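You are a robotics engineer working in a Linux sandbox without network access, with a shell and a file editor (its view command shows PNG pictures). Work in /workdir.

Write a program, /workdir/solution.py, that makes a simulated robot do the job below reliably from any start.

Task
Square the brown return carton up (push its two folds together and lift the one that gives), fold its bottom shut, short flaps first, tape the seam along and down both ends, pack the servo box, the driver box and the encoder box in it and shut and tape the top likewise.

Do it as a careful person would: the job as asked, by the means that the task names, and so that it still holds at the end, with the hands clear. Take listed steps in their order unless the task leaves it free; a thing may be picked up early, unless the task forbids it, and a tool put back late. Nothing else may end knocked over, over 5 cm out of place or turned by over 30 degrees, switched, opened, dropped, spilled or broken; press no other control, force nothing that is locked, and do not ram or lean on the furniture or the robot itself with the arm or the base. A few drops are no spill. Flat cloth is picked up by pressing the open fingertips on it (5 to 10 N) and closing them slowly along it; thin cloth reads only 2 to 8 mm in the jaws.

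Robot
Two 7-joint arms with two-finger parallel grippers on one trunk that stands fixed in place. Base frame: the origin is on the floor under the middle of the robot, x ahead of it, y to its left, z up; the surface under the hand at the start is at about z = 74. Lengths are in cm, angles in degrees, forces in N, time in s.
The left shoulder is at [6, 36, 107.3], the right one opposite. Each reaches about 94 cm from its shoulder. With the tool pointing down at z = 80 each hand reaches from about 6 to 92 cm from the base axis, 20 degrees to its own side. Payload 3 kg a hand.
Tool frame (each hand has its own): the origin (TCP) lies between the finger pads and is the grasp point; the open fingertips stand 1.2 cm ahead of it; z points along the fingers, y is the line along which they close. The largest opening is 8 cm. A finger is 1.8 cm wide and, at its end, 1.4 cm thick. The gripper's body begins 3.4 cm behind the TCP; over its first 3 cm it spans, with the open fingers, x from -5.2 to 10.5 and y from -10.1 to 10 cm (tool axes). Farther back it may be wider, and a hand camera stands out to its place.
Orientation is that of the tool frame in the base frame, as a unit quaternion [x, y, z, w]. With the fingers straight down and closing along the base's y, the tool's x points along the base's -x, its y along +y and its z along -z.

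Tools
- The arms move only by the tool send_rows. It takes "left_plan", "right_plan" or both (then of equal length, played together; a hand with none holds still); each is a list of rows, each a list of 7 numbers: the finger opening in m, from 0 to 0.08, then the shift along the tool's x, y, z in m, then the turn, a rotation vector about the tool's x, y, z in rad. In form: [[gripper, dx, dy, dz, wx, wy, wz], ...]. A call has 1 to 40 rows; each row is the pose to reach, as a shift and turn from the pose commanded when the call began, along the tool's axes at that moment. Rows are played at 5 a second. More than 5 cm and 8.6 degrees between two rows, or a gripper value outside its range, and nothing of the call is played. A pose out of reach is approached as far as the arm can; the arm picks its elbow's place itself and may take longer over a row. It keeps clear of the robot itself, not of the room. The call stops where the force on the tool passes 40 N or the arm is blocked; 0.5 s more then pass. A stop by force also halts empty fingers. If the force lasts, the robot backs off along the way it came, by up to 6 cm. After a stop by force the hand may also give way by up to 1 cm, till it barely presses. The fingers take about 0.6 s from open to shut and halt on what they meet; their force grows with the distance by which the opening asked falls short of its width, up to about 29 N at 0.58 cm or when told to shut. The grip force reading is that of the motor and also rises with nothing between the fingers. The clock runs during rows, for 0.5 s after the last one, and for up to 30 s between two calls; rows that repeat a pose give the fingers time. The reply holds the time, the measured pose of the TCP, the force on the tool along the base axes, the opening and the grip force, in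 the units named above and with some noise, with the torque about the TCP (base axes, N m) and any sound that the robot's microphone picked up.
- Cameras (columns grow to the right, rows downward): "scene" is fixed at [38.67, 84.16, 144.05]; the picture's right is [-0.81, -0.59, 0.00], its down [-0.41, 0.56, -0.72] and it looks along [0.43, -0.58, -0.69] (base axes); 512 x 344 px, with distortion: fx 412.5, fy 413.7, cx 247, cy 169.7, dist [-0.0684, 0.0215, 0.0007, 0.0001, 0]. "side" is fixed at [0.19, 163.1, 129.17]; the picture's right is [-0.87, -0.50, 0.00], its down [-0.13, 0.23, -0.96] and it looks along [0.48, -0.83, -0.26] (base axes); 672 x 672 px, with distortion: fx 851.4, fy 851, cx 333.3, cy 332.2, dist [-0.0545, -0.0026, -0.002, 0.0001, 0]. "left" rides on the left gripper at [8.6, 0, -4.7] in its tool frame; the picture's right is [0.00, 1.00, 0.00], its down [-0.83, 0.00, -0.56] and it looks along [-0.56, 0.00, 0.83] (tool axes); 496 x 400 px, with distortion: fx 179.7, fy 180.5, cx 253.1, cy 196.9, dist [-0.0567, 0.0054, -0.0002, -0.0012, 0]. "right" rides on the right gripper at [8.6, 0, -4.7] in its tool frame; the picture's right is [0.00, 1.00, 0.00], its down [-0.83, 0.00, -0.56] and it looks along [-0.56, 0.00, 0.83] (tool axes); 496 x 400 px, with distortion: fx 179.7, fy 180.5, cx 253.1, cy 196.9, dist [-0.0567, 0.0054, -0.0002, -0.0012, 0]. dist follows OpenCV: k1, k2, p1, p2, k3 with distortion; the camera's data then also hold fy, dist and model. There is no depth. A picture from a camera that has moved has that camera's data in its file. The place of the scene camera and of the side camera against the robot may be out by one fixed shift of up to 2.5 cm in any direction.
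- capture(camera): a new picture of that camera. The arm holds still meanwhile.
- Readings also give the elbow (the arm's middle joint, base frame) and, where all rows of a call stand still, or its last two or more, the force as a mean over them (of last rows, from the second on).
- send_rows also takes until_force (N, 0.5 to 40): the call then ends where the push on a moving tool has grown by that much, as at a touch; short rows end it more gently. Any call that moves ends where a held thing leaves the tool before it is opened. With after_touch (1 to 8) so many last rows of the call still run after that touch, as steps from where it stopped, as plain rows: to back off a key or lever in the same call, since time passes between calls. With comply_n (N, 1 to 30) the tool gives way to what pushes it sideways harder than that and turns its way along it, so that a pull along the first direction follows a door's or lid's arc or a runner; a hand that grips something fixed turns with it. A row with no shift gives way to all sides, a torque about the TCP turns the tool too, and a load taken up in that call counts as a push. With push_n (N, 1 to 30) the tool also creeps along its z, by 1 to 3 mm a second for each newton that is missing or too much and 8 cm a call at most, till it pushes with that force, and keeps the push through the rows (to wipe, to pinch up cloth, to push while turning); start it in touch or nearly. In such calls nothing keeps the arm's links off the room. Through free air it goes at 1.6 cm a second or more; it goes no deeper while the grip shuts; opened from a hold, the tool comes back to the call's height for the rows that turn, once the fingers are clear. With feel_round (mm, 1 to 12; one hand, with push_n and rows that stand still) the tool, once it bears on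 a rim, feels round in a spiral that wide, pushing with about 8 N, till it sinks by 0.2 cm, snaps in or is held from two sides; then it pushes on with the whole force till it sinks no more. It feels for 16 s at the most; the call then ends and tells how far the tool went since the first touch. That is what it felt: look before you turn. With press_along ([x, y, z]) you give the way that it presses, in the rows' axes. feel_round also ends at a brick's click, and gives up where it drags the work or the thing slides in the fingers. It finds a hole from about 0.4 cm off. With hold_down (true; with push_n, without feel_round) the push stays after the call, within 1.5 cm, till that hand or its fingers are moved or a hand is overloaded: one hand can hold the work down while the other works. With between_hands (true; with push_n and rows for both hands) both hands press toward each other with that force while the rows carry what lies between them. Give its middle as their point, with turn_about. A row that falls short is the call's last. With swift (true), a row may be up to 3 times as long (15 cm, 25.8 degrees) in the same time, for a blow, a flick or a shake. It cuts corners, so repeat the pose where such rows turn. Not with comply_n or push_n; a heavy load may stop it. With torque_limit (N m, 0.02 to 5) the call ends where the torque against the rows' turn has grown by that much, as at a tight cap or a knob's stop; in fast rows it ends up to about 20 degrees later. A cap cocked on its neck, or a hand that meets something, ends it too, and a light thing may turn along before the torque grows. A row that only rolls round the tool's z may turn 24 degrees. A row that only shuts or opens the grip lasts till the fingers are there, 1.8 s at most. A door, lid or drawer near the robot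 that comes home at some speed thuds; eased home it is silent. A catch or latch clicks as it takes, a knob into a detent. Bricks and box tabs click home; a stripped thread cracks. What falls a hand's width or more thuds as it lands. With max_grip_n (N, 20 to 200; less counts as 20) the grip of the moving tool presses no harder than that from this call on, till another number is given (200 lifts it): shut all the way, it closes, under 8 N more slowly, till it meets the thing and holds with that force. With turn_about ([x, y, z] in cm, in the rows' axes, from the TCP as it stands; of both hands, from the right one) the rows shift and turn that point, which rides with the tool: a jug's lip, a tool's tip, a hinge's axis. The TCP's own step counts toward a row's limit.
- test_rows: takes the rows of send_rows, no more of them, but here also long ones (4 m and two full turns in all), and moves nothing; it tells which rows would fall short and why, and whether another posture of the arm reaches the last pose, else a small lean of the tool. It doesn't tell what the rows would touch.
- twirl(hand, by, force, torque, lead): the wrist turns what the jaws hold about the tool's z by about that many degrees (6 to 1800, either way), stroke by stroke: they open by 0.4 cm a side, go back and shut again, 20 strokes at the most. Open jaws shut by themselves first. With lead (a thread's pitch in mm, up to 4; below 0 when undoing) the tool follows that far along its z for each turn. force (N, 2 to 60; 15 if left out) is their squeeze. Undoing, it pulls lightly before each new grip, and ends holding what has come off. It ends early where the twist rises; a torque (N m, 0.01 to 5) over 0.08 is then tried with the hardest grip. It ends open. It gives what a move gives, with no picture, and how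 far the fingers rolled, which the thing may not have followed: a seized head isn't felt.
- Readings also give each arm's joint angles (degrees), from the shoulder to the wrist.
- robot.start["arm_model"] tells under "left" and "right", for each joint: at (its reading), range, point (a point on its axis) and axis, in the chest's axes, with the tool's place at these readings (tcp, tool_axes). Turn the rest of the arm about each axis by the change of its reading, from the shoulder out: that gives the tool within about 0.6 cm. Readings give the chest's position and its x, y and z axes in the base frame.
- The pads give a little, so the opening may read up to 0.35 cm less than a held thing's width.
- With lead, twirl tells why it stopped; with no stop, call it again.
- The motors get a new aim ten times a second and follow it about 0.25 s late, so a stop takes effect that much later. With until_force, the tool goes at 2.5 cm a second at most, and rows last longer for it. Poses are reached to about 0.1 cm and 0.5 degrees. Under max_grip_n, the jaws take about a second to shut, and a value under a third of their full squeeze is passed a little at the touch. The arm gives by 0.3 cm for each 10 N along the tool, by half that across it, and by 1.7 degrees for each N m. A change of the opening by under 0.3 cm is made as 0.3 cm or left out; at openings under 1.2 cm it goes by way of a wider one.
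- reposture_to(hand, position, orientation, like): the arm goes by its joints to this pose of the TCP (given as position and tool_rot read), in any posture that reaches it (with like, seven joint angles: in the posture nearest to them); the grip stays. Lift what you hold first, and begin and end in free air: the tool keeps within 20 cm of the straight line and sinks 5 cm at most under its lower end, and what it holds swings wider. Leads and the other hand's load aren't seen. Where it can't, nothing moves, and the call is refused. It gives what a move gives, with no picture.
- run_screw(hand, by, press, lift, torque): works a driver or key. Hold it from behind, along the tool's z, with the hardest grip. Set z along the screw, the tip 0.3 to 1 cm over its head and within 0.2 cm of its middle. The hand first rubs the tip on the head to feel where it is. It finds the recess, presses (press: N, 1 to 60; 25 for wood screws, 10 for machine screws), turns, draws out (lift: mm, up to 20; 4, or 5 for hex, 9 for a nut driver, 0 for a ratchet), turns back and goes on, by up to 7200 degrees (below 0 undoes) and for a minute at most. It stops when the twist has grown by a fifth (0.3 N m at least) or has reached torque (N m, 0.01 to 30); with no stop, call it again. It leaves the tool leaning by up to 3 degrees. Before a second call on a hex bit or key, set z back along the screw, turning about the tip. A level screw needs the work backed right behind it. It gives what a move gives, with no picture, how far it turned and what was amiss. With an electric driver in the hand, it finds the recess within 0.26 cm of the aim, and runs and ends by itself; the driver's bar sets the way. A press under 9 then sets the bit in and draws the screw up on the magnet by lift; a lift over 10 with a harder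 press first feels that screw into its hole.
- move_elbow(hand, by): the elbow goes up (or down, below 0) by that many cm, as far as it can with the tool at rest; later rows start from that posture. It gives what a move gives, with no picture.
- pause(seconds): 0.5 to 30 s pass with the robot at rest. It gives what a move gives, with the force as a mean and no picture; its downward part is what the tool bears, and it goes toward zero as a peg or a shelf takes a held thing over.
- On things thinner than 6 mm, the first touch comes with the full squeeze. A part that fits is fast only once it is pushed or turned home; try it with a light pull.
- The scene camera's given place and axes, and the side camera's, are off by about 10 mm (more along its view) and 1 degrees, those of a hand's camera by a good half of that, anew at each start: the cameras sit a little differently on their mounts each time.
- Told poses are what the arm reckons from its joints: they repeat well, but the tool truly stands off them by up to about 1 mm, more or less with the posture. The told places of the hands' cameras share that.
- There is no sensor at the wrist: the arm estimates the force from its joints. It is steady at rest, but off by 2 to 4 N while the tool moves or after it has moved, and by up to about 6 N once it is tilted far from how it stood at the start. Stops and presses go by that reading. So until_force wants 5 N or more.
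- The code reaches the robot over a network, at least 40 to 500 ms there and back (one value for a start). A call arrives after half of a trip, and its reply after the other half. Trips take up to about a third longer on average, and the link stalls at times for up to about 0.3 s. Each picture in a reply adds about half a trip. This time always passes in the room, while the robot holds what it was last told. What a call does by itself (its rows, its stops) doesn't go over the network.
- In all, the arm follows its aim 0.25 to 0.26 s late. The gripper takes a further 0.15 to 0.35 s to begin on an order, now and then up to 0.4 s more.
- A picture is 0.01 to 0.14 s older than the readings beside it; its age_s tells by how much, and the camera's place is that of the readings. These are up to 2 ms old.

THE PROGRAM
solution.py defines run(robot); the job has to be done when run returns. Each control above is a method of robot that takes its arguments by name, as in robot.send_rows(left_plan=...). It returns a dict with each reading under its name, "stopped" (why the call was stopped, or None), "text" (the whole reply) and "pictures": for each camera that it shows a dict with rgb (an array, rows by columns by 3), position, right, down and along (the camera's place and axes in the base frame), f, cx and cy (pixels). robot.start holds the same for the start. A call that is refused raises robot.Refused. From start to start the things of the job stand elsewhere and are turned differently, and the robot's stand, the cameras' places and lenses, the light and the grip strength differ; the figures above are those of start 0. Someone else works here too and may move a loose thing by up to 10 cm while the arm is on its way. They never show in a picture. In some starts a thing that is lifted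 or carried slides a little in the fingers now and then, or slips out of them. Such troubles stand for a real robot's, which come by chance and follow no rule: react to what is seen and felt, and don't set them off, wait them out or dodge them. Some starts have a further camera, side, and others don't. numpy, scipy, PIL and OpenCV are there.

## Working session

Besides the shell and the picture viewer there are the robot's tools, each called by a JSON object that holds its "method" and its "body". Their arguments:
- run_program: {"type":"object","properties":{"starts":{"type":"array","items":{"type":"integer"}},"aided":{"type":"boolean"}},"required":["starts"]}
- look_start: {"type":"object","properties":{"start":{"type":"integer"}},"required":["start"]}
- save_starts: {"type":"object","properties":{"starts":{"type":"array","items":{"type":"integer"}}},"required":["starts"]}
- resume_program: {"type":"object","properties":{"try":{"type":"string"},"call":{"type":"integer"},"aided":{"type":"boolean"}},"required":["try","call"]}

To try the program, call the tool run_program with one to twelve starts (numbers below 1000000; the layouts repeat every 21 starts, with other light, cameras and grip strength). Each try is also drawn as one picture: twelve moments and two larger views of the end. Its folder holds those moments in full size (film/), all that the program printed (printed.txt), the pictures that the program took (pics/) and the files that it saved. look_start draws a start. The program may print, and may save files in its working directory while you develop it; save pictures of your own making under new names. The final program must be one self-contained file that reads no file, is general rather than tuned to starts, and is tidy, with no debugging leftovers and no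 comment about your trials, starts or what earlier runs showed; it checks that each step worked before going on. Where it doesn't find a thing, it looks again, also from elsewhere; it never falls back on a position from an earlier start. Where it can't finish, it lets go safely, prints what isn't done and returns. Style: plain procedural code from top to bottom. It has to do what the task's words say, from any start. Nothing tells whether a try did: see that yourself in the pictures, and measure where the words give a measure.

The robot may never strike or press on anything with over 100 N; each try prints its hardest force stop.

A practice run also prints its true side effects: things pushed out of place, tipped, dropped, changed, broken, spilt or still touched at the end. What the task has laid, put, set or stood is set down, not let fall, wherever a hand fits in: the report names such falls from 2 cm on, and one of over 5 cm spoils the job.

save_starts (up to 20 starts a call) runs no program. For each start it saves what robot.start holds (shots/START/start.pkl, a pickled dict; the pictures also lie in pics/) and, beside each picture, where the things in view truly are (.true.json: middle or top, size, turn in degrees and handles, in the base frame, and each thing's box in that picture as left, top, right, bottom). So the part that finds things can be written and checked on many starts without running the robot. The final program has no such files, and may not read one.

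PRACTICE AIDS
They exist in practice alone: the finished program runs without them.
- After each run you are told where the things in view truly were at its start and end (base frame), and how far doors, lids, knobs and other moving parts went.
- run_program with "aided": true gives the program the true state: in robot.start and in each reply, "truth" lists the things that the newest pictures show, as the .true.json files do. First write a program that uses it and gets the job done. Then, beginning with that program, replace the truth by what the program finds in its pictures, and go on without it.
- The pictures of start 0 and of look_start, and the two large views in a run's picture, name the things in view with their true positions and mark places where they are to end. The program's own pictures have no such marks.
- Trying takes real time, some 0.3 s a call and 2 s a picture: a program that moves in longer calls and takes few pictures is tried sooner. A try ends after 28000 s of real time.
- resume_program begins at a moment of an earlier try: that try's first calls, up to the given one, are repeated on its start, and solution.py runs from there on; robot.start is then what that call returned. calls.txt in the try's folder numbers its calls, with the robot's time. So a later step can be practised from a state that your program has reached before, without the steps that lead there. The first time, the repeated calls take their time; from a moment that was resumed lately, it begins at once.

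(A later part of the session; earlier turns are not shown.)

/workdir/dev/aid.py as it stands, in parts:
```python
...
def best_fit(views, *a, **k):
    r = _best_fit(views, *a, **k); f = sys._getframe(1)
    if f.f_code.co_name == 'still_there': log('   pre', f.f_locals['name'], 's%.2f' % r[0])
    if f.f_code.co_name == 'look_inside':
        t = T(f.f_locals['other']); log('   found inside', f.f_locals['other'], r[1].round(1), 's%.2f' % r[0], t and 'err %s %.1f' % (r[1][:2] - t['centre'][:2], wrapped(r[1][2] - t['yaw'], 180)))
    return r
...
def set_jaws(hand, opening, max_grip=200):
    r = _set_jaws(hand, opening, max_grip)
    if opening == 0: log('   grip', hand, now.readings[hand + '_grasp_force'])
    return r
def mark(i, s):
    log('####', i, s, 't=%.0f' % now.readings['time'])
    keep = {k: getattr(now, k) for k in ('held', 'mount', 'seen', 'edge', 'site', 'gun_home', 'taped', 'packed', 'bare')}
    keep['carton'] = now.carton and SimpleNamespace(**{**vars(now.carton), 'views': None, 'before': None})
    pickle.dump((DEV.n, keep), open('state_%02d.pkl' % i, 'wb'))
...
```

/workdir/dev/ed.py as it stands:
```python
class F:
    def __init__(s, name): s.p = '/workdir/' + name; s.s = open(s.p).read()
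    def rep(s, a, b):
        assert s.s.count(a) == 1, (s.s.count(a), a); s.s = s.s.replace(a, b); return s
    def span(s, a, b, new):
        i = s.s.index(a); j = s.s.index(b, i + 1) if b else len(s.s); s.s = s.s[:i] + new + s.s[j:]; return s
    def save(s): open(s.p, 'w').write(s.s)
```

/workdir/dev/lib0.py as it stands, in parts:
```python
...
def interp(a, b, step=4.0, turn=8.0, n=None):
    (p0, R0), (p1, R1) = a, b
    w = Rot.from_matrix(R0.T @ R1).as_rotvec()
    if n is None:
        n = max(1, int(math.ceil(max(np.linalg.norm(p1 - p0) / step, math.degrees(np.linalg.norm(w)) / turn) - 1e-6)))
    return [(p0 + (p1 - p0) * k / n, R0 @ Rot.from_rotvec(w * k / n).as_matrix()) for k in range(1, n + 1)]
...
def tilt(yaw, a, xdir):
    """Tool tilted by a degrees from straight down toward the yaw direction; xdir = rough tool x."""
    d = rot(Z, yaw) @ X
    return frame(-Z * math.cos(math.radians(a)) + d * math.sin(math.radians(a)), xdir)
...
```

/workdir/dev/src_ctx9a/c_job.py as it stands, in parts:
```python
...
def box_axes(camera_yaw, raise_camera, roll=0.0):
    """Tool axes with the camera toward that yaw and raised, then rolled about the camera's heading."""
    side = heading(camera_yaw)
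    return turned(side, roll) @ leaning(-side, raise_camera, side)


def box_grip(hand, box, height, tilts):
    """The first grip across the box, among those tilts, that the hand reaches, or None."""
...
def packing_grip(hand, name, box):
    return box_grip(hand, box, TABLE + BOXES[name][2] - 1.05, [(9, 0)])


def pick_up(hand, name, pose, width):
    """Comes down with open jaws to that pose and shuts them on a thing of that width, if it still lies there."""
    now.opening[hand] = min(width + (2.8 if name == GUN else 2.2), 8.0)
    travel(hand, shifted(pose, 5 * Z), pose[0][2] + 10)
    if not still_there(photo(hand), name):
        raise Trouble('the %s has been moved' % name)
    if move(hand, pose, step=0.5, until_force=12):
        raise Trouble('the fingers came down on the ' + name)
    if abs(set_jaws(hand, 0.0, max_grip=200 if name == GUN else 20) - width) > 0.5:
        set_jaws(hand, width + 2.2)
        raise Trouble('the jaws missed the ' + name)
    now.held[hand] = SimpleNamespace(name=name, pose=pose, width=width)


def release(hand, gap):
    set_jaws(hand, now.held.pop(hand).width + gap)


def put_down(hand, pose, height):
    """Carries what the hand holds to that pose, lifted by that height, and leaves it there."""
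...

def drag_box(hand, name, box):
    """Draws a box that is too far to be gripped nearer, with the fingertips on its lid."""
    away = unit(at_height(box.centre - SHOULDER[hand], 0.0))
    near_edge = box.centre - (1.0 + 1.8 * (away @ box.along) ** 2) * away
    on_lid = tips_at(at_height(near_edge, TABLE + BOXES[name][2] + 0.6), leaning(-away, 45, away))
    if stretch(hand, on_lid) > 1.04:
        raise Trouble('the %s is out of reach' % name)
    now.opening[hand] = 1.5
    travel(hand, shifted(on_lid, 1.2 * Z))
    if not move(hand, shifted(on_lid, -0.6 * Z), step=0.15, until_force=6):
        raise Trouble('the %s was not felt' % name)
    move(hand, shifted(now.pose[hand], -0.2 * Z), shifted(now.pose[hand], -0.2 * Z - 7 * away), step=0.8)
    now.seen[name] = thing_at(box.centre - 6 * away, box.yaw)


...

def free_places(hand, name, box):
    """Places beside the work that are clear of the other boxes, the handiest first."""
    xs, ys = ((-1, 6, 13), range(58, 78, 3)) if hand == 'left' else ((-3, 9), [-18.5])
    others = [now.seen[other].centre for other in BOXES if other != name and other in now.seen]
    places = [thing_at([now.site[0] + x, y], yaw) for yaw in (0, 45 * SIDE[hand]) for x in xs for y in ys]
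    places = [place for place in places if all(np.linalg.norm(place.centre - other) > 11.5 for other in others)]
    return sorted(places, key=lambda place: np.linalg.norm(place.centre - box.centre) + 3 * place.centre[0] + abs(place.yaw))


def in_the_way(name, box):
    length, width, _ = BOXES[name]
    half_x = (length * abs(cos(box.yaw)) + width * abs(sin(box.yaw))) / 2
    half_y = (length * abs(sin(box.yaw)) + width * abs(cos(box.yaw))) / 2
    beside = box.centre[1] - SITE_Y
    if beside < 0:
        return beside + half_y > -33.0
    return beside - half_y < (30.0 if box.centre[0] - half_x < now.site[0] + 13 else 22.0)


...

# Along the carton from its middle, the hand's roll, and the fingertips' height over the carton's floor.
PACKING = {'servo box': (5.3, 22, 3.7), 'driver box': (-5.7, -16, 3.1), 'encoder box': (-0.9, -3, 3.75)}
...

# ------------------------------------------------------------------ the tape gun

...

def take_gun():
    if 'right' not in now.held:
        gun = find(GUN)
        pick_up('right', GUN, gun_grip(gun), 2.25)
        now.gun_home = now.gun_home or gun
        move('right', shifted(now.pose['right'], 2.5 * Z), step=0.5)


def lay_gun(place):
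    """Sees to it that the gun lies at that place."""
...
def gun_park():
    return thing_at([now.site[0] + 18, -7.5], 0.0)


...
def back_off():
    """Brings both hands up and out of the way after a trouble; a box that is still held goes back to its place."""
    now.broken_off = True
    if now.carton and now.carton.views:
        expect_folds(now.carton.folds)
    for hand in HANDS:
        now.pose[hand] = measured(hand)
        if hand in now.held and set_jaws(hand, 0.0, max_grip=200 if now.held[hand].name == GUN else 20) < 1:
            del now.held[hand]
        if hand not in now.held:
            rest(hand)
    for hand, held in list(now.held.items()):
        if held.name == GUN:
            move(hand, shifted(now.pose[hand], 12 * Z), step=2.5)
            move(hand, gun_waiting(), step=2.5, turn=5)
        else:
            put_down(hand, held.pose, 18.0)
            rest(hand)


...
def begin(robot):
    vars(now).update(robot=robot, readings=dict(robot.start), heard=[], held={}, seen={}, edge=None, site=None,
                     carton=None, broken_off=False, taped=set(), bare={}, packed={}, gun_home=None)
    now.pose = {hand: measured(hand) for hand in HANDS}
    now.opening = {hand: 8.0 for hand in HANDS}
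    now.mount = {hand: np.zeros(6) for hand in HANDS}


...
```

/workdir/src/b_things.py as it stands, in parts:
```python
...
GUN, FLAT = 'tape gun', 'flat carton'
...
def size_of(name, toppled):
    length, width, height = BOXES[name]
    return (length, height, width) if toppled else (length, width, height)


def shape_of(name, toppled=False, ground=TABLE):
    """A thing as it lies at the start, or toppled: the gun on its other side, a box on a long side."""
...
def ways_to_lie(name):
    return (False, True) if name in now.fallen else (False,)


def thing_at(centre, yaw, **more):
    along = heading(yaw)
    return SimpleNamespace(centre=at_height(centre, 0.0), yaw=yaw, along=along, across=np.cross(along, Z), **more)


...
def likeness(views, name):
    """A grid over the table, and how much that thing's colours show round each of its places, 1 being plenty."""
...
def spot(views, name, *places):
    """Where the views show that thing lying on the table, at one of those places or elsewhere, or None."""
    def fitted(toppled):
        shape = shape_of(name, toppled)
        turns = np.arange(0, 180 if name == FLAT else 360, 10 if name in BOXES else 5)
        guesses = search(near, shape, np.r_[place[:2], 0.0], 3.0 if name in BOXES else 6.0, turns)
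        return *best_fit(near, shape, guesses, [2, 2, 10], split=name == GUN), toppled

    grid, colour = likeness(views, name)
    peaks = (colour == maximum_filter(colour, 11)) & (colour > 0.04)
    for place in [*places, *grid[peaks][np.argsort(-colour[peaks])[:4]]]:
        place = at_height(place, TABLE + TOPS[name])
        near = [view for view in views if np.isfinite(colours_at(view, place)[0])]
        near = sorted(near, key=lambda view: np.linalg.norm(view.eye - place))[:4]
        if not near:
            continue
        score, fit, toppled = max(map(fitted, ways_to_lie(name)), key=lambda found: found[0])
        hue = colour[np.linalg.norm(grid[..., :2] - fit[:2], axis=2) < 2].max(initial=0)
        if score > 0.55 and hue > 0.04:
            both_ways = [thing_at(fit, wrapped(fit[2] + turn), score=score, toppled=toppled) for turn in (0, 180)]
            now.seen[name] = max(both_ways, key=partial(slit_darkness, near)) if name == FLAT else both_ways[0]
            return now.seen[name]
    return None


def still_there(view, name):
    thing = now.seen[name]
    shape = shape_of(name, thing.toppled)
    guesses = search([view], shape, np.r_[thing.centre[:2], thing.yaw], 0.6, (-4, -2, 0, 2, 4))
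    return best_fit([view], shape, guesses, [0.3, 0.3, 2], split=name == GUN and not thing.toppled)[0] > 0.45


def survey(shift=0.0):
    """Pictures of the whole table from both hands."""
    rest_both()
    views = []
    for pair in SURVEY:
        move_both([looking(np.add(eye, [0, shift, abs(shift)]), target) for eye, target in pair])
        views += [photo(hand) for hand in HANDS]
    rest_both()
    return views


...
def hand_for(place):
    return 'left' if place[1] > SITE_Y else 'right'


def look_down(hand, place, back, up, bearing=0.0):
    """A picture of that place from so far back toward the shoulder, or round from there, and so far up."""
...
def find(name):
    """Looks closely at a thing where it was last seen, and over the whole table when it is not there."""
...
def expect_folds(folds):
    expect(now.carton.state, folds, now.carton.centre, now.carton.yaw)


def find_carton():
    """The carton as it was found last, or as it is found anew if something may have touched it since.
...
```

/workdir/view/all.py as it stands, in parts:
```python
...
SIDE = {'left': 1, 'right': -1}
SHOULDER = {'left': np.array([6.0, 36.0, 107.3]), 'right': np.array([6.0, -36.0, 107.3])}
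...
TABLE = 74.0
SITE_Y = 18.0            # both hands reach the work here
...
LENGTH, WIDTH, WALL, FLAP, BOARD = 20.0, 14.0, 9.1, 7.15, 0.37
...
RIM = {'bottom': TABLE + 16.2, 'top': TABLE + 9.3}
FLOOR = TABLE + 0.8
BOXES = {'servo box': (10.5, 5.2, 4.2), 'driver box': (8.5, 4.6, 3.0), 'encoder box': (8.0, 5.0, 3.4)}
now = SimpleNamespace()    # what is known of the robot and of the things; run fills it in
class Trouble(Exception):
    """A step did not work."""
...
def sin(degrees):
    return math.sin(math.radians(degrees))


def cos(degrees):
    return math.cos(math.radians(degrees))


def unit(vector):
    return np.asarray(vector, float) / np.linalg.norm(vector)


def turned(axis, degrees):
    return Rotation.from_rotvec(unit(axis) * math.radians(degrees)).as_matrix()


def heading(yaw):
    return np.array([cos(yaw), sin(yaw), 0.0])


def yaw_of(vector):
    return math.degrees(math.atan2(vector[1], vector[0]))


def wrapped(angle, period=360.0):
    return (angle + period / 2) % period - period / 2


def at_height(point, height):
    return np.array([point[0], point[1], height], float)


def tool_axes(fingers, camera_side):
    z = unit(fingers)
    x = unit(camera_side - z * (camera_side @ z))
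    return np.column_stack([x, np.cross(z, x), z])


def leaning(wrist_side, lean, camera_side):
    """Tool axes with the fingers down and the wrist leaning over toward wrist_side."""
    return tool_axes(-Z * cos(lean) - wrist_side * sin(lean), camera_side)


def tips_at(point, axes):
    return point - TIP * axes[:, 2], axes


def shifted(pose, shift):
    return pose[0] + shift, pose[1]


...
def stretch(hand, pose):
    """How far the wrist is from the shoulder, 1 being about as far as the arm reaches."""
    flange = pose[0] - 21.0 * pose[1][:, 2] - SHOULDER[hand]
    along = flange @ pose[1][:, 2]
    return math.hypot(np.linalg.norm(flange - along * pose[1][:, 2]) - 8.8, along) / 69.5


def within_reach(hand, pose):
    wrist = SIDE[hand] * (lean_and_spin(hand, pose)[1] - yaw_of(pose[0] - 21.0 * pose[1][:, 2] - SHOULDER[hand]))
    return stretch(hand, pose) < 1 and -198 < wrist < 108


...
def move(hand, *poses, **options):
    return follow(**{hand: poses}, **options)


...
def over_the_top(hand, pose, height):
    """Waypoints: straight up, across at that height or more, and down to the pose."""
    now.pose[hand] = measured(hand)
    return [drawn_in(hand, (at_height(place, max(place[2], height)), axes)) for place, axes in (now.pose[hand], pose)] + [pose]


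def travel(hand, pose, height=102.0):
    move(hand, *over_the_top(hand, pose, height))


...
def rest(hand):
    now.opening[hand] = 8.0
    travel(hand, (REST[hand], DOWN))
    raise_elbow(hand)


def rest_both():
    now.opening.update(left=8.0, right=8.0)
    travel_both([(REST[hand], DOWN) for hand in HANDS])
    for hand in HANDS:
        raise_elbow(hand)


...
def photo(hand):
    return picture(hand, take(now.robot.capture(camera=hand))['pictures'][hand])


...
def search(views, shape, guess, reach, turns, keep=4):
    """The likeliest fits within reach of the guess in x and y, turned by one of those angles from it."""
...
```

```bash
cd /workdir && cat > /tmp/e.py <<'EOF'
exec(open('/workdir/dev/ed.py').read())
F('src/b_things.py').rep('''def thing_at(centre, yaw, **more):
    along = heading(yaw)
    return SimpleNamespace(centre=at_height(centre, 0.0), yaw=yaw, along=along, across=np.cross(along, Z), **more)
''', '''def thing_at(centre, yaw, toppled=False, **more):
    along = heading(yaw)
    return SimpleNamespace(centre=at_height(centre, 0.0), yaw=yaw, along=along, across=np.cross(along, Z),
                           toppled=toppled, **more)
''').rep("thing_at(fit, wrapped(fit[2] + turn), score=score, toppled=toppled)", "thing_at(fit, wrapped(fit[2] + turn), toppled, score=score)").save()
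f = F('src/c_job.py')
f.rep("return box_grip(hand, box, TABLE + BOXES[name][2] - 1.05, [(9, 0)])", "return box_grip(hand, box, TABLE + size_of(name, box.toppled)[2] - 1.05, [(9, 0)])")
f.span("def drag_box(", "def free_places(", '''def drag_box(hand, name, box, way):
    """Draws a box that cannot be gripped where it lies that way, with the fingertips on its lid."""
    near_edge = box.centre + (1.0 + 1.8 * (way @ box.along) ** 2) * way
    on_lid = tips_at(at_height(near_edge, TABLE + size_of(name, box.toppled)[2] + 0.6), leaning(way, 45, -way))
    if stretch(hand, on_lid) > 1.04:
        raise Trouble('the %s is out of reach' % name)
    now.opening[hand] = 1.5
    travel(hand, shifted(on_lid, 3 * Z + 3 * way))
    move(hand, shifted(on_lid, 1.2 * Z))
    if not move(hand, shifted(on_lid, -0.6 * Z), step=0.15, until_force=6):
        raise Trouble('the %s was not felt' % name)
    move(hand, shifted(now.pose[hand], -0.2 * Z), shifted(now.pose[hand], -0.2 * Z + 7 * way), step=0.8)
    now.seen[name] = thing_at(box.centre + 6 * way, box.yaw)


def shift_box(name, box):
    """Brings a box to a place beside the work where it is easy to reach, or nearer to one."""
    hand = hand_for(box.centre)
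    _, width, height = size_of(name, box.toppled)
    tilts = sorted(itertools.product((0, 10, 20, 30, -10, -20), (0, 8, -8, 16, -16)),
                   key=lambda tilt: abs(tilt[0]) + 2 * abs(tilt[1]))
    grip = box_grip(hand, box, TABLE + max(1.5, height - 2.2), tilts)
    if grip is None:
        return drag_box(hand, name, box, unit(at_height(SHOULDER[hand] - box.centre, 0.0)))
    for place in free_places(hand, name, box):
        down = box_grip(hand, place, grip.tips + 0.1, [(grip.raise_camera, 0)])
        if down and packing_grip(hand, name, thing_at(place.centre + X, place.yaw)):
            pick_up(hand, name, grip.pose, width)
            return put_down(hand, down.pose, 5.0)
    raise Trouble('there is no room for the ' + name)


''')
f.rep('''def in_the_way(name, box):
    length, width, _ = BOXES[name]
    half_x = (length * abs(cos(box.yaw)) + width * abs(sin(box.yaw))) / 2
    half_y = (length * abs(sin(box.yaw)) + width * abs(cos(box.yaw))) / 2
    beside = box.centre[1] - SITE_Y
    if beside < 0:
        return beside + half_y > -33.0
    return beside - half_y < (30.0 if box.centre[0] - half_x < now.site[0] + 13 else 22.0)
''', '''def extent(box, size, direction):
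    """How far an oblong of that length and width, turned as the box is, reaches that way from its middle."""
    return (size[0] * abs(box.along @ direction) + size[1] * abs(box.across @ direction)) / 2


def in_the_way(name, box):
    half_x, half_y = (extent(box, BOXES[name], direction) for direction in (X, Y))
    beside = box.centre[1] - SITE_Y
    if beside < 0:
        return beside + half_y > -33.0
    return beside - half_y < (30.0 if box.centre[0] - half_x < now.site[0] + 13 else 22.0)
''')
f.span("# Along the carton from its middle, the hand's roll", "# ------------------------------------------------------------------ the tape gun", '''# Each box's place along the carton, and at that place the hand's roll and the fingertips' least height over the floor.
PACKING = {'driver box': (-5.7, -16, 3.1), 'encoder box': (-0.9, -3, 3.75), 'servo box': (5.3, 22, 3.7)}


def look_inside(hand, carton, name):
    """Notes where that box lies in the carton, if it does, and where those packed before lie now."""
    views = [look_down(hand, carton.centre, back, 27, bearing) for back, bearing in ((4, -45 * SIDE[hand]), (8, 0))]
    for other in [*now.packed, name]:
        place, reach = (now.packed[other].centre, 1.8) if other in now.packed else (carton.centre, (4.2, 7.8))
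        taken = [box.centre[:2] for known, box in now.packed.items() if known != other]
        for toppled in ways_to_lie(other):
            lid = shape_of(other, toppled, FLOOR - 0.1)
            guesses = search(views, lid, np.r_[place[:2], 0.0], reach, np.arange(0, 360, 6), keep=8)
            guesses = [guess for guess in guesses if all(math.dist(guess[:2], centre) > 3 for centre in taken)]
            score, fit = best_fit(views, lid, guesses[:4], [2, 2, 10]) if guesses else (0, None)
            if score > 0.62:
                now.packed[other] = thing_at(fit, fit[2], toppled)
                break
    if name not in now.packed:    # lying askew or on another box, it is known by its colours alone
        grid, colour = likeness(views, name)
        colour *= (abs((grid - carton.centre) @ carton.along) < 9) & (abs((grid - carton.centre) @ carton.across) < 5)
        if colour.max() > 0.16:
            now.packed[name] = thing_at(grid[colour == colour.max()][0], carton.yaw + 90)
    if name not in now.packed:
        raise Trouble('the %s was not seen in the carton' % name)
    now.seen.pop(name, None)
    rest(hand)


def packing_pose(name, size, carton):
    """The pose that sets a box across the carton, clear of those packed before, and how far it may stay above that."""
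    def gaps(along):
        return {other: abs((box.centre - carton.centre) @ carton.along - along) - size[1] / 2
                - extent(box, size_of(other, box.toppled), carton.along) for other, box in now.packed.items()}

    def crowding(along):
        """Beside a high box there should also be room for a finger."""
        return 1e-3 * abs(along - PACKING[name][0]) + sum(
            20 * max(0.65 - gap, 0) ** 2 + (size_of(other, now.packed[other].toppled)[2] > 3.6) * max(2 - gap, 0) ** 2
            for other, gap in gaps(along).items())

    places, rolls, heights = zip(*PACKING.values())
    along = min(np.linspace(places[0], places[-1], 111), key=crowding)
    tips = FLOOR + max(np.interp(along, places, heights), size[2] - 0.5)
    pose = tips_at(at_height(carton.centre + along * carton.along + 0.4 * carton.across, tips),
                   box_axes(yaw_of(carton.across), 9, np.interp(along, places, rolls)))
    return pose, 1.2 if min(gaps(along).values(), default=1) > 0 else 4.0


def fetch(name, carton):
    """Picks a box up, having brought it clear of the carton's flaps and within reach; tells the hand and the size."""
    for _ in range(5):
        box = find(name)
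        hand, size = hand_for(box.centre), size_of(name, box.toppled)
        grip = packing_grip(hand, name, box)
        if all(abs((box.centre - carton.centre) @ way) < half + FLAP - 1 + extent(box, (6, 20), way)
               for way, half in ((carton.along, LENGTH / 2), (carton.across, WIDTH / 2))):
            drag_box(hand, name, box, SIDE[hand] * Y)
        elif grip is None:
            shift_box(name, box)
        else:
            pick_up(hand, name, grip.pose, size[1])
            return hand, size
    raise Trouble('the %s is out of reach' % name)


def pack(name):
    """Lowers a box into the carton until the hand's body is nearly on the rim."""
    carton = find_carton()
    if name in now.fallen:
        box = spot(survey(), name)
        if box is None or np.linalg.norm(box.centre - carton.centre) < LENGTH / 2:
            return look_inside('left', carton, name)
    rest_both()
    hand, size = fetch(name, carton)
    expect_folds(carton.folds)
    start, (down, leeway) = now.pose[hand], packing_pose(name, size, carton)
    above = at_height(down[0], RIM['top'] + 10), down[1]
    move(hand, shifted(start, Z), step=0.5)
    move(hand, (at_height(start[0], above[0][2]), start[1]), above, step=3, turn=6)
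    move(hand, down, step=0.5, until_force=9)
    if now.pose[hand][0][2] > down[0][2] + leeway:
        raise Trouble('the %s did not go into the carton' % name)
    release(hand, 0.6)
    now.fallen.add(name)
    move(hand, shifted(now.pose[hand], 2 * Z - down[1][:, 2]), step=0.6)
    move(hand, shifted(now.pose[hand], 12 * Z), step=2)
    look_inside(hand, carton, name)


''')
f.rep('''        if hand in now.held and set_jaws(hand, 0.0, max_grip=200 if now.held[hand].name == GUN else 20) < 1:
            del now.held[hand]
''', '''        if hand in now.held and set_jaws(hand, 0.0, max_grip=200 if now.held[hand].name == GUN else 20) < 1:
            name = now.held.pop(hand).name
            now.fallen.add(name)
            now.seen[name] = thing_at(now.pose[hand][0], 0.0)
''')
f.rep("held={}, seen={}, edge=None,", "held={}, seen={}, fallen=set(), edge=None,")
f.save()
F('dev/aid.py').rep("'packed', 'bare')", "'packed', 'bare', 'fallen')").save()
EOF
python3 /tmp/e.py && dev/go 0 99 - 4 && echo ok
```

```text
ok
```

```bash
cd /workdir && cat > /tmp/e.py <<'EOF'
exec(open('/workdir/dev/ed.py').read())
f = F('src/c_job.py')
f.rep('''    if name not in now.packed:
        raise Trouble('the %s was not seen in the carton' % name)
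    now.seen.pop(name, None)
    rest(hand)
''', '''    rest(hand)
    return name in now.packed
''').rep('''        if box is None or np.linalg.norm(box.centre - carton.centre) < LENGTH / 2:
            return look_inside('left', carton, name)
''', '''        if (box is None or np.linalg.norm(box.centre - carton.centre) < LENGTH / 2) and look_inside('left', carton, name):
            return
''').rep('''    now.fallen.add(name)
    move(hand, shifted(now.pose[hand], 2 * Z - down[1][:, 2]), step=0.6)
    move(hand, shifted(now.pose[hand], 12 * Z), step=2)
    look_inside(hand, carton, name)
''', '''    del now.seen[name]
    move(hand, shifted(now.pose[hand], 2 * Z - down[1][:, 2]), step=0.6)
    move(hand, shifted(now.pose[hand], 12 * Z), step=2)
    if not look_inside(hand, carton, name):
        now.fallen.add(name)
        raise Trouble('the %s was not seen in the carton' % name)
''')
f.rep('''def take_gun():
    if 'right' not in now.held:
        gun = find(GUN)
''', '''def turn_gun_over(gun):
    """Lifts the toppled gun by the end of its handle until it hangs, and lays it down on its other side."""
    tail = at_height(gun.centre + turned(Z, gun.yaw) @ [-13.6, 1.8, 0], TABLE + 2.2)
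    camera = 1 if within_reach('right', (tail, tool_axes(-Z, gun.along))) else -1    # toward the head, or away
    pick_up('right', GUN, (tail, tool_axes(-Z, camera * gun.along)), 2.25)
    hanging = at_height(gun_park().centre - 1.8 * Y, TABLE + 32), leaning(-X, 45, -camera * X)
    move('right', *over_the_top('right', hanging, TABLE + 33), step=1.5, turn=4)
    move('right', shifted(hanging, -6 * Z), step=0.4, until_force=6)
    top = now.pose['right'][0]
    length = top[2] - TABLE
    move('right', *[(at_height(top - (length + 3) * sin(tilt) * X, TABLE + length * cos(tilt) + 2.9 * sin(tilt)),
                     leaning(-X, 45 - tilt / 2, -camera * X)) for tilt in range(3, 91, 3)])
    release('right', 2.2)
    move('right', shifted(now.pose['right'], 8 * Z))
    now.seen[GUN] = thing_at(now.pose['right'][0] + 13.6 * X, 0.0)


def find_gun():
    for _ in range(3):
        gun = find(GUN)
        if not gun.toppled:
            return gun
        turn_gun_over(gun)
    raise Trouble('the tape gun lies on its wrong side')


def take_gun():
    if 'right' not in now.held:
        gun = find_gun()
''').rep('''        gun = find(GUN)
        if now.gun_home and''', '''        gun = find_gun()
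        if now.gun_home and''')
f.save()
EOF
python3 /tmp/e.py && cat > /tmp/x.py <<'EOF'
def experiment():
    now.fallen.add(GUN)
    gun = find(GUN)
    # topple it first: same motion from the upright side
    tail = at_height(gun.centre + turned(Z, gun.yaw) @ [-13.6, -1.8, 0], TABLE + 2.9)
    camera = 1 if within_reach('right', (tail, tool_axes(-Z, gun.along))) else -1
    pick_up('right', GUN, (tail, tool_axes(-Z, camera * gun.along)), 2.25)
    hanging = at_height(gun_park().centre - 1.8 * Y, TABLE + 32), leaning(-X, 45, -camera * X)
    move('right', *over_the_top('right', hanging, TABLE + 33), step=1.5, turn=4)
    move('right', shifted(hanging, -6 * Z), step=0.4, until_force=6)
    top = now.pose['right'][0]
    length = top[2] - TABLE
    P = [(at_height(top - (length + 3) * sin(tilt) * X, TABLE + length * cos(tilt) + 2.2 * sin(tilt)),
                     leaning(-X, 45 - tilt / 2, -camera * X)) for tilt in range(3, 91, 3)]
    for k in range(0, 30, 5): move('right', *P[k:k + 5])
    release('right', 2.2)
    move('right', shifted(now.pose['right'], 8 * Z))
    now.seen[GUN] = thing_at(now.pose['right'][0] + 13.6 * X, 0.0)
    lay_gun(gun_park())
EOF
dev/gx 6 079_start115 /tmp/x.py
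```

```text
resume at call 106
```

{"method": "resume_program", "body": {"try": "079_start115", "call": 106, "aided": true}}

```text
start 115: the program ran to its end; ended at 253 s after 6 calls; force stops 0; side effects: none; picture: runs/081_start115/film.png
truly, at the start (base frame, cm): brown return carton middle [65.0, 32.2, 74.2], turned -67.0 degrees; servo box middle [68.7, 51.1, 76.1], turned -60.0 degrees; brown return carton inside top [61.3, 30.6, 81.3], turned -67.0 degrees; driver box middle [80.0, 57.3, 75.5], turned -145.0 degrees; encoder box middle [81.4, -21.1, 75.7], turned -47.0 degrees; brown return carton back bottom flap middle [63.0, 16.1, 75.1], turned to 0.0 degrees (shut 90.0, open 0.0); red tape gun middle [78.8, -2.1, 76.9], turned 8.0 degrees; brown return carton back wall middle [70.5, 19.3, 75.1], turned to 178.0 degrees (shut 90.0, open 0.0); brown return carton left bottom flap middle [56.7, 31.9, 74.8], turned to 0.0 degrees (shut 90.0, open 0.0); brown return carton left wall middle [63.8, 34.9, 74.8], turned to 2.0 degrees (shut 90.0, open 0.0); brown return carton front bottom flap middle [57.5, 28.9, 74.2], turned to 0.0 degrees (shut 90.0, open 0.0); brown return carton back top flap middle [78.0, 22.5, 75.1], turned to 0.0 degrees (shut 90.0, open 0.0)
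truly, at the end (base frame, cm): brown return carton middle [63.5, 16.3, 74.2], turned -89.0 degrees; servo box middle [62.5, 58.0, 76.1], turned 0.0 degrees; brown return carton inside top [59.5, 16.3, 81.3], turned -89.0 degrees; driver box middle [80.0, 57.3, 75.5], turned -145.0 degrees; encoder box middle [81.4, -21.1, 75.7], turned -47.0 degrees; brown return carton right top flap middle [71.4, 5.1, 81.2], turned to -0.0 degrees (shut 90.0, open 0.0); brown return carton right wall middle [63.7, 5.0, 81.2], turned to 80.2 degrees (shut 90.0, open 0.0); red tape gun middle [81.3, -7.5, 76.9], turned 0.0 degrees; brown return carton right bottom flap middle [55.9, 4.9, 81.2], turned to -0.0 degrees (shut 90.0, open 0.0); brown return carton back wall middle [63.5, 14.0, 88.3], turned to 99.8 degrees (shut 90.0, open 0.0); brown return carton back top flap middle [71.7, 14.1, 88.3], turned to 0.0 degrees (shut 90.0, open 0.0); brown return carton back bottom flap middle [55.4, 13.9, 88.3], turned to 0.0 degrees (shut 90.0, open 0.0); brown return carton left bottom flap middle [55.6, 25.2, 81.3], turned to 0.0 degrees (shut 90.0, open 0.0); brown return carton front top flap middle [71.6, 16.5, 74.2], turned to 0.2 degrees (shut 90.0, open 0.0); brown return carton left wall middle [63.3, 25.3, 81.3], turned to 80.2 degrees (shut 90.0, open 0.0); brown return carton front bottom flap middle [55.4, 16.2, 74.2], turned to 0.2 degrees (shut 90.0, open 0.0)
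truly, parts that move: brown return carton back bottom flap turns from 90 (shut) to 0 (open) degrees: 0 at the start, 0 to 0 on the way, 0 at the end; brown return carton back wall turns from 90 (shut) to 0 (open) degrees: 178 at the start, 45 to 178 on the way, 99.8 at the end; brown return carton left bottom flap turns from 90 (shut) to 0 (open) degrees: 0 at the start, 0 to 0 on the way, 0 at the end; brown return carton left wall turns from 90 (shut) to 0 (open) degrees: 2 at the start, 2 to 135 on the way, 80.2 at the end; brown return carton front bottom flap turns from 90 (shut) to 0 (open) degrees: 0 at the start, 0 to 0.2 on the way, 0.2 at the end; brown return carton back top flap turns from 90 (shut) to 0 (open) degrees: 0 at the start, 0 to 0 on the way, 0 at the end; brown return carton left top flap turns from 90 (shut) to 0 (open) degrees: 0 at the start, 0 to 0 on the way, 0 at the end; brown return carton front top flap turns from 90 (shut) to 0 (open) degrees: 0 at the start, 0 to 0.2 on the way, 0.2 at the end
END 6 RuntimeError('the tape gun has been moved')
```

```bash
cd /workdir && cat > /tmp/e.py <<'EOF'
exec(open('/workdir/dev/ed.py').read())
F('src/c_job.py').rep("    if not still_there(photo(hand), name):", "    if not now.seen[name].toppled and not still_there(photo(hand), name):").save()
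F('src/b_things.py').span("    thing = now.seen[name]\n    shape = shape_of(name, thing.toppled)", "\n\ndef survey", '''    thing, shape = now.seen[name], shape_of(name)
    guesses = search([view], shape, np.r_[thing.centre[:2], thing.yaw], 0.6, (-4, -2, 0, 2, 4))
    return best_fit([view], shape, guesses, [0.3, 0.3, 2], split=name == GUN)[0] > 0.45
''').save()
EOF
python3 /tmp/e.py && sed -i 's/^    # topple it first.*/    gun.toppled = True/' /tmp/x.py && dev/gx 6 079_start115 /tmp/x.py
```

```text
resume at call 106
```

{"method": "resume_program", "body": {"try": "079_start115", "call": 106, "aided": true}}

```text
start 115: the program ran to its end; ended at 388 s after 53 calls; force stops 0; side effects: none; picture: runs/082_start115/film.png
truly, at the start (base frame, cm): brown return carton middle [65.0, 32.2, 74.2], turned -67.0 degrees; servo box middle [68.7, 51.1, 76.1], turned -60.0 degrees; brown return carton inside top [61.3, 30.6, 81.3], turned -67.0 degrees; driver box middle [80.0, 57.3, 75.5], turned -145.0 degrees; encoder box middle [81.4, -21.1, 75.7], turned -47.0 degrees; brown return carton back bottom flap middle [63.0, 16.1, 75.1], turned to 0.0 degrees (shut 90.0, open 0.0); red tape gun middle [78.8, -2.1, 76.9], turned 8.0 degrees; brown return carton back wall middle [70.5, 19.3, 75.1], turned to 178.0 degrees (shut 90.0, open 0.0); brown return carton left bottom flap middle [56.7, 31.9, 74.8], turned to 0.0 degrees (shut 90.0, open 0.0); brown return carton left wall middle [63.8, 34.9, 74.8], turned to 2.0 degrees (shut 90.0, open 0.0); brown return carton front bottom flap middle [57.5, 28.9, 74.2], turned to 0.0 degrees (shut 90.0, open 0.0); brown return carton back top flap middle [78.0, 22.5, 75.1], turned to 0.0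 degrees (shut 90.0, open 0.0)
truly, at the end (base frame, cm): brown return carton middle [63.5, 16.3, 74.2], turned -89.0 degrees; servo box middle [62.5, 58.0, 76.1], turned 0.0 degrees; driver box middle [80.0, 57.3, 75.5], turned -145.0 degrees; encoder box middle [81.4, -21.1, 75.7], turned -47.0 degrees; brown return carton back bottom flap middle [55.4, 13.9, 88.3], turned to 0.0 degrees (shut 90.0, open 0.0); brown return carton left bottom flap middle [55.6, 25.2, 81.3], turned to 0.0 degrees (shut 90.0, open 0.0); brown return carton back wall middle [63.5, 14.0, 88.3], turned to 99.8 degrees (shut 90.0, open 0.0); brown return carton left wall middle [63.3, 25.3, 81.3], turned to 80.2 degrees (shut 90.0, open 0.0); brown return carton back top flap middle [71.7, 14.1, 88.3], turned to 0.0 degrees (shut 90.0, open 0.0); brown return carton left top flap middle [71.1, 25.5, 81.3], turned to 0.0 degrees (shut 90.0, open 0.0); brown return carton right bottom flap middle [55.9, 4.9, 81.2], turned to -0.0 degrees (shut 90.0, open 0.0); brown return carton right wall middle [63.7, 5.0, 81.2], turned to 80.2 degrees (shut 90.0, open 0.0); brown return carton front bottom flap middle [55.4, 16.2, 74.2], turned to 0.2 degrees (shut 90.0, open 0.0); brown return carton right top flap middle [71.4, 5.1, 81.2], turned to -0.0 degrees (shut 90.0, open 0.0); brown return carton front top flap middle [71.6, 16.5, 74.2], turned to 0.2 degrees (shut 90.0, open 0.0); red tape gun middle [81.4, -7.5, 76.9], turned 0.0 degrees
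truly, parts that move: brown return carton back bottom flap turns from 90 (shut) to 0 (open) degrees: 0 at the start, 0 to 0 on the way, 0 at the end; brown return carton back wall turns from 90 (shut) to 0 (open) degrees: 178 at the start, 99.8 to 178 on the way, 99.8 at the end; brown return carton left bottom flap turns from 90 (shut) to 0 (open) degrees: 0 at the start, 0 to 0 on the way, 0 at the end; brown return carton left wall turns from 90 (shut) to 0 (open) degrees: 2 at the start, 2 to 80.2 on the way, 80.2 at the end; brown return carton front bottom flap turns from 90 (shut) to 0 (open) degrees: 0 at the start, 0 to 0.2 on the way, 0.2 at the end; brown return carton back top flap turns from 90 (shut) to 0 (open) degrees: 0 at the start, 0 to 0 on the way, 0 at the end; brown return carton right bottom flap turns from 90 (shut) to 0 (open) degrees: -0 at the start, -0 to -0 on the way, -0 at the end; brown return carton right wall turns from 90 (shut) to 0 (open) degrees: 80.2 at the start, 80.2 to 80.2 on the way, 80.2 at the end
DONE
```

```bash
cd /workdir && dev/lg 60
```

```text
107 look_down:645 L52.6,31.4,105.7 F1,-1,-2 q-38,-23,38 R79.8,-11.3,96.5 F-0,-1,1 | C63.5,16.3,74.2_y-89_t0 lw=80  
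109 look_down:645 R78.2,-8.6,96.2 F-1,1,2 |   
   found tape gun [81.49 -7.45] 0 s0.88 err [0.19 0.05] 0.1
111 pick_up:798 R68.0,-9.3,81.8 F-1,-0,2 o5.00 q-2,46,30 |   
112 pick_up:801 R68.0,-9.3,76.8 F-2,-1,2 o5.00 q-1,52,27 |   
113 pick_up:803 R68.0,-9.3,76.8 F-1,-0,1 o2.20 q-1,51,27 | sw179.9,8.8  
   grip right 33.9
114 experiment:1791 R72.4,-9.3,107.1 F-2,1,-2 o2.20 q1,25,27 | sw119.4,9.3  
115 experiment:1791 R81.4,-9.2,106.0 F-1,-0,-4 o2.20 | sw119.1,9.4  
116 experiment:1792 R81.4,-9.2,102.7 F1,2,-0 o2.20 | sw119.9,9.4  touch@11
117 experiment:1797 R73.2,-9.2,102.7 F-1,0,6 o2.20 | sw113.6,9.4  
118 experiment:1797 R65.6,-9.2,100.2 F-1,0,2 o2.20 | sw90.5,9.5  
119 experiment:1797 R59.0,-9.2,96.1 F-2,1,1 o2.20 | sw67.1,9.6  
120 experiment:1797 R53.9,-9.1,90.5 F-1,0,1 o2.20 | sw43.6,9.8  
121 experiment:1797 R50.7,-9.1,83.8 F-2,-1,-1 o2.20 | sw21.2,9.8  
122 experiment:1797 R49.6,-9.1,76.5 F-3,-0,2 o2.20 | sw-3.2,9.9  
123 release:810 R49.6,-9.1,76.5 F-1,0,-0 o4.39 | [red t_64.0,-10.7,76.7_y0_t175]  
124 experiment:1799 R49.7,-9.2,84.3 F-1,-1,-1 o4.39 | t_64.0,-10.7,76.7_y0_t174]  
125 look_down:645 R62.2,-12.4,96.2 F-2,1,2 |   
127 look_down:645 R60.2,-10.7,96.2 F0,0,1 |   
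   found tape gun [ 64.03 -10.56] -1 s0.68 err [0.03 0.14] -1.1
129 pick_up:798 R50.4,-8.5,81.2 F-1,1,1 o5.00 q4,26,25 |   
130 pick_up:801 R50.5,-8.5,76.2 F0,0,2 o5.00 q8,33,20 |   
131 pick_up:803 R50.5,-8.6,76.2 F-1,-0,2 o2.20 | sw-175.3,9.3  
   grip right 33.4
132 turn_gun_over:996 R61.1,-8.9,107.0 F-2,-0,-3 o2.20 q-5,6,33 | sw123.0,9.6  
133 turn_gun_over:996 R81.5,-9.4,105.8 F-0,1,-4 o2.20 | sw122.6,9.6  
134 turn_gun_over:997 R81.5,-9.3,102.7 F-0,1,-2 o2.20 | sw122.1,9.7  touch@10
135 turn_gun_over:1000 R49.7,-9.4,77.0 F-2,0,1 o2.20 | sw1.0,10.0  
136 release:810 R49.7,-9.4,77.0 F-0,1,0 o4.39 | [red t_63.9,-7.7,76.9_y0_t0]  
137 turn_gun_over:1003 R49.7,-9.4,85.0 F0,0,1 o4.39 |   
138 look_down:645 R62.2,-12.6,96.2 F-1,-1,1 q2,19,23 |   
140 look_down:645 R60.2,-10.8,96.1 F-2,1,0 |   
   found tape gun [64.06 -7.64] 0 s0.88 err [0.16 0.06] 0.4
142 look_down:645 R63.0,-10.9,96.2 F-2,1,0 q3,21,22 |   
144 look_down:645 R61.0,-9.1,96.2 F-0,0,2 |   
   found tape gun [64.05 -7.64] 0 s0.89 err [0.15 0.06] 0.3
146 pick_up:798 R59.8,-9.5,81.9 F-1,1,2 o5.00 |   
   pre tape gun s0.89
148 pick_up:801 R59.8,-9.5,76.9 F0,0,-0 o5.00 |   
149 pick_up:803 R59.8,-9.5,76.9 F2,0,-2 o2.20 | sw16.1,-0.2  
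   grip right 34.4
150 take_gun:1021 R59.7,-9.5,79.4 F-1,0,-4 o2.20 | sw16.3,-0.1  
151 put_down:816 R77.2,-9.3,78.2 F-1,0,-1 o2.20 | sw16.0,-0.2  
152 put_down:817 R77.1,-9.3,76.9 F0,1,-5 o2.20 | sw16.0,-0.1  
153 release:810 R77.2,-9.2,77.0 F-0,0,-0 o4.39 | [red t_81.4,-7.5,76.9_y0_t0]  
154 put_down:819 R77.2,-9.3,85.0 F-1,1,2 o4.39 |   
155 look_down:645 R79.7,-12.3,96.2 F-1,0,3 q6,53,22 |   
157 look_down:645 R77.9,-10.5,96.2 F-1,0,0 |   
   found tape gun [81.52 -7.45] 0 s0.85 err [0.12 0.05] 0.3
159 rest:234 R56.0,-18.0,106.0 F1,0,0 |   
#### 7 experiment t=388
```

```bash
cd /workdir && sed -i 's/\[-13.6, 1.8, 0\]/[-13.2, 1.8, 0]/; s/+ 13.6 \* X, 0.0)/+ 14 * X, 0.0)/' src/c_job.py && for f in $(grep -l "left the tool" runs/*/log.txt); do echo "== $f"; grep -v "^TROUBLE\|Error\|Trouble" $f | grep -B3 -A2 "left the tool" | cut -c1-170 | sed 's/stopped in row/ROW/; s/the held thing.*//' ; done | head -90
```

```text
== runs/056_start0/log.txt
257 pick_up:724 L73.7,58.4,78.3 F1,-1,2 o7.39 R56.1,-18.1,105.9 F-1,-2,-1 |   
258 pick_up:726 L73.7,58.4,78.3 F1,-1,2 o5.15 | [servo_73.6,58.6,76.1_y102_t0]  
259 pack:813 L73.7,58.4,79.3 F0,-1,-4 o5.15 | [servo_73.6,58.7,77.0_y102_t0]  
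260 pack:814 L73.7,58.4,92.1 F2,-0,-1 o2.62 | rb=90 [servo_73.6,58.8,76.1_y102_t0]  ROW 5 (left hand): 
== runs/058_start1/log.txt
   carton bottom [68.93 18.56] 90 sh2 s0.60 [ 86  91 119 105] err [0.05 0.11] -0.1 true [90, 90, 90, 90]
183 rest:225 L58.1,45.9,106.0 F0,-1,1 q-32,-2,22 | sw17.8,0.3  
184 raise_elbow:216 L58.0,46.0,106.0 F0,-1,0 R66.0,-24.0,104.1 F-1,1,-4 o2.21 q-41,10,54 | sw17.8,0.4  
185 put_down:744 R77.5,-12.5,84.9 F-1,-1,1 o0.00 q-7,51,32 | sw12.6,-7.0 thud ROW 12 (right hand): 
186 rest:225 | sw11.9,-7.2  
187 rest:225 R56.0,-17.9,106.0 F0,0,1 q-37,-4,56 | [red t_77.2,-18.6,76.7_y41_t176]  
== runs/058_start20/log.txt
26 pick_up:728 R61.7,-13.4,81.7 F-0,1,-0 o7.20 |   
27 pick_up:729 R61.7,-13.4,76.8 F0,1,1 o7.20 |   
28 pick_up:731 R61.7,-13.4,76.7 F-0,0,0 o4.92 | [encod_61.5,-13.5,75.7_y-143_t0]  
29 put_down:744 R61.3,-14.9,81.9 F-1,0,0 o3.62 | [encod_61.5,-13.8,75.7_y-145_t0]  ROW 6 (right hand): 
30 rest:225 R61.4,-14.9,81.9 F-0,-0,-0 o0.08 | sw0.1,17.8  
31 rest:225 R56.0,-18.0,106.0 F-0,-1,-1 |   
== runs/067_start16/log.txt
   pre servo box s0.91
28 pick_up:770 L69.3,50.3,77.3 F0,-1,2 o7.39 |   
29 pick_up:772 L69.3,50.3,77.3 F-1,-2,3 o5.15 |   
30 put_down:785 L62.2,57.9,81.2 F-1,-2,0 o3.88 q-50,37,29 | [servo_62.6,57.4,76.1_y-173_t0]  ROW 22 (left hand): 
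31 back_off:1446 L62.2,57.9,81.2 F-1,-1,-0 o0.40 q-50,37,29 |   
32 rest:235 L58.0,46.0,106.0 F1,-2,0 q-43,-3,32 |   
== runs/073_start0/log.txt
273 pick_up:772 L73.6,58.5,78.3 F3,-1,2 o5.13 | [servo_73.5,58.6,76.1_y102_t0]  
   grip left 17.5
274 pack:890 L73.6,58.5,79.3 F2,0,-4 o5.13 | [servo_73.5,58.6,77.2_y102_t0]  
275 pack:891 L73.5,57.6,93.2 F1,3,-1 o3.48 q-36,39,25 | [servo_73.6,58.6,76.1_y102_t0] thud ROW 6 (left hand): 
276 back_off:1454 L73.5,57.6,93.2 F1,2,-1 o0.00 q-36,39,25 |   
   grip left 0.0
== runs/074_start107/log.txt
364 pick_up:771 R77.2,-9.4,76.9 F1,-1,1 o2.20 q48,63,-33 | sw16.5,-0.0  
   grip right 43.1
365 take_gun:920 R77.2,-9.4,79.4 F1,-1,-5 o2.20 q49,60,-34 |   
366 tape_seam:1441 R68.9,-20.1,97.6 F0,1,0 o0.00 q65,27,-53 | lb=90 sw17.6,1.7 thud ROW 10 (right hand): 
367 rest:234 L58.0,46.0,106.0 F-2,1,0 | rb=90 sw16.7,1.6  
368 back_off:1455 |   
== runs/074_start108/log.txt
253 pick_up:769 L84.2,63.7,77.2 F-1,1,0 o7.37 q-32,72,20 |   
254 pick_up:771 L84.2,63.7,77.3 F-1,0,3 o5.66 q-32,72,20 | [servo_84.4,64.0,76.1_y-99_t1]  
   grip left 15.4
255 put_down:784 L71.4,67.4,82.1 F-2,0,-0 o4.62 q-56,52,34 | [servo_74.8,65.8,76.1_y-138_t0]  ROW 13 (left hand): 
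256 back_off:1455 L71.4,67.4,82.1 F-2,-0,0 o1.10 q-56,52,34 |   
   grip left 0.0
--
276 pick_up:771 L74.5,65.9,78.3 F-2,-1,0 o5.13 | [servo_74.7,66.0,76.1_y-138_t0]  
   grip left 16.9
277 pack:889 L74.5,66.0,79.3 F-0,1,-2 o5.13 | [servo_74.6,66.0,77.1_y-138_t0]  
278 pack:890 L66.3,30.9,93.4 F-2,-0,0 o2.58 q-18,20,27 | bb=90 fb=90 lb=94 [servo_67.5,36.6,76.1_y-176_t0] thud ROW 18 (left hand): 
279 back_off:1455 L66.3,30.9,93.4 F-2,-0,0 o0.00 q-18,20,27 |   
   grip left 6.1
== runs/079_start124/log.txt
345 pick_up:777 R77.1,-9.3,76.8 F1,1,0 o2.20 | sw16.4,0.0  
   grip right 24.6
346 take_gun:930 R77.1,-9.3,79.2 F0,1,-6 o2.20 | sw17.0,-0.0  
347 tape_seam:1463 R71.1,-17.4,92.7 F1,1,-1 o0.00 q40,28,-25 | lb=90 sw16.4,-0.9  ROW 8 (right hand): 
348 rest:234 L58.0,46.0,106.0 F-3,0,-1 | fb=90  
349 back_off:1477 |   
```

```bash
cd /workdir && dev/go 0 99 - 4 && cp -r src dev/src_ctx10a
```

```text
(no output)
```

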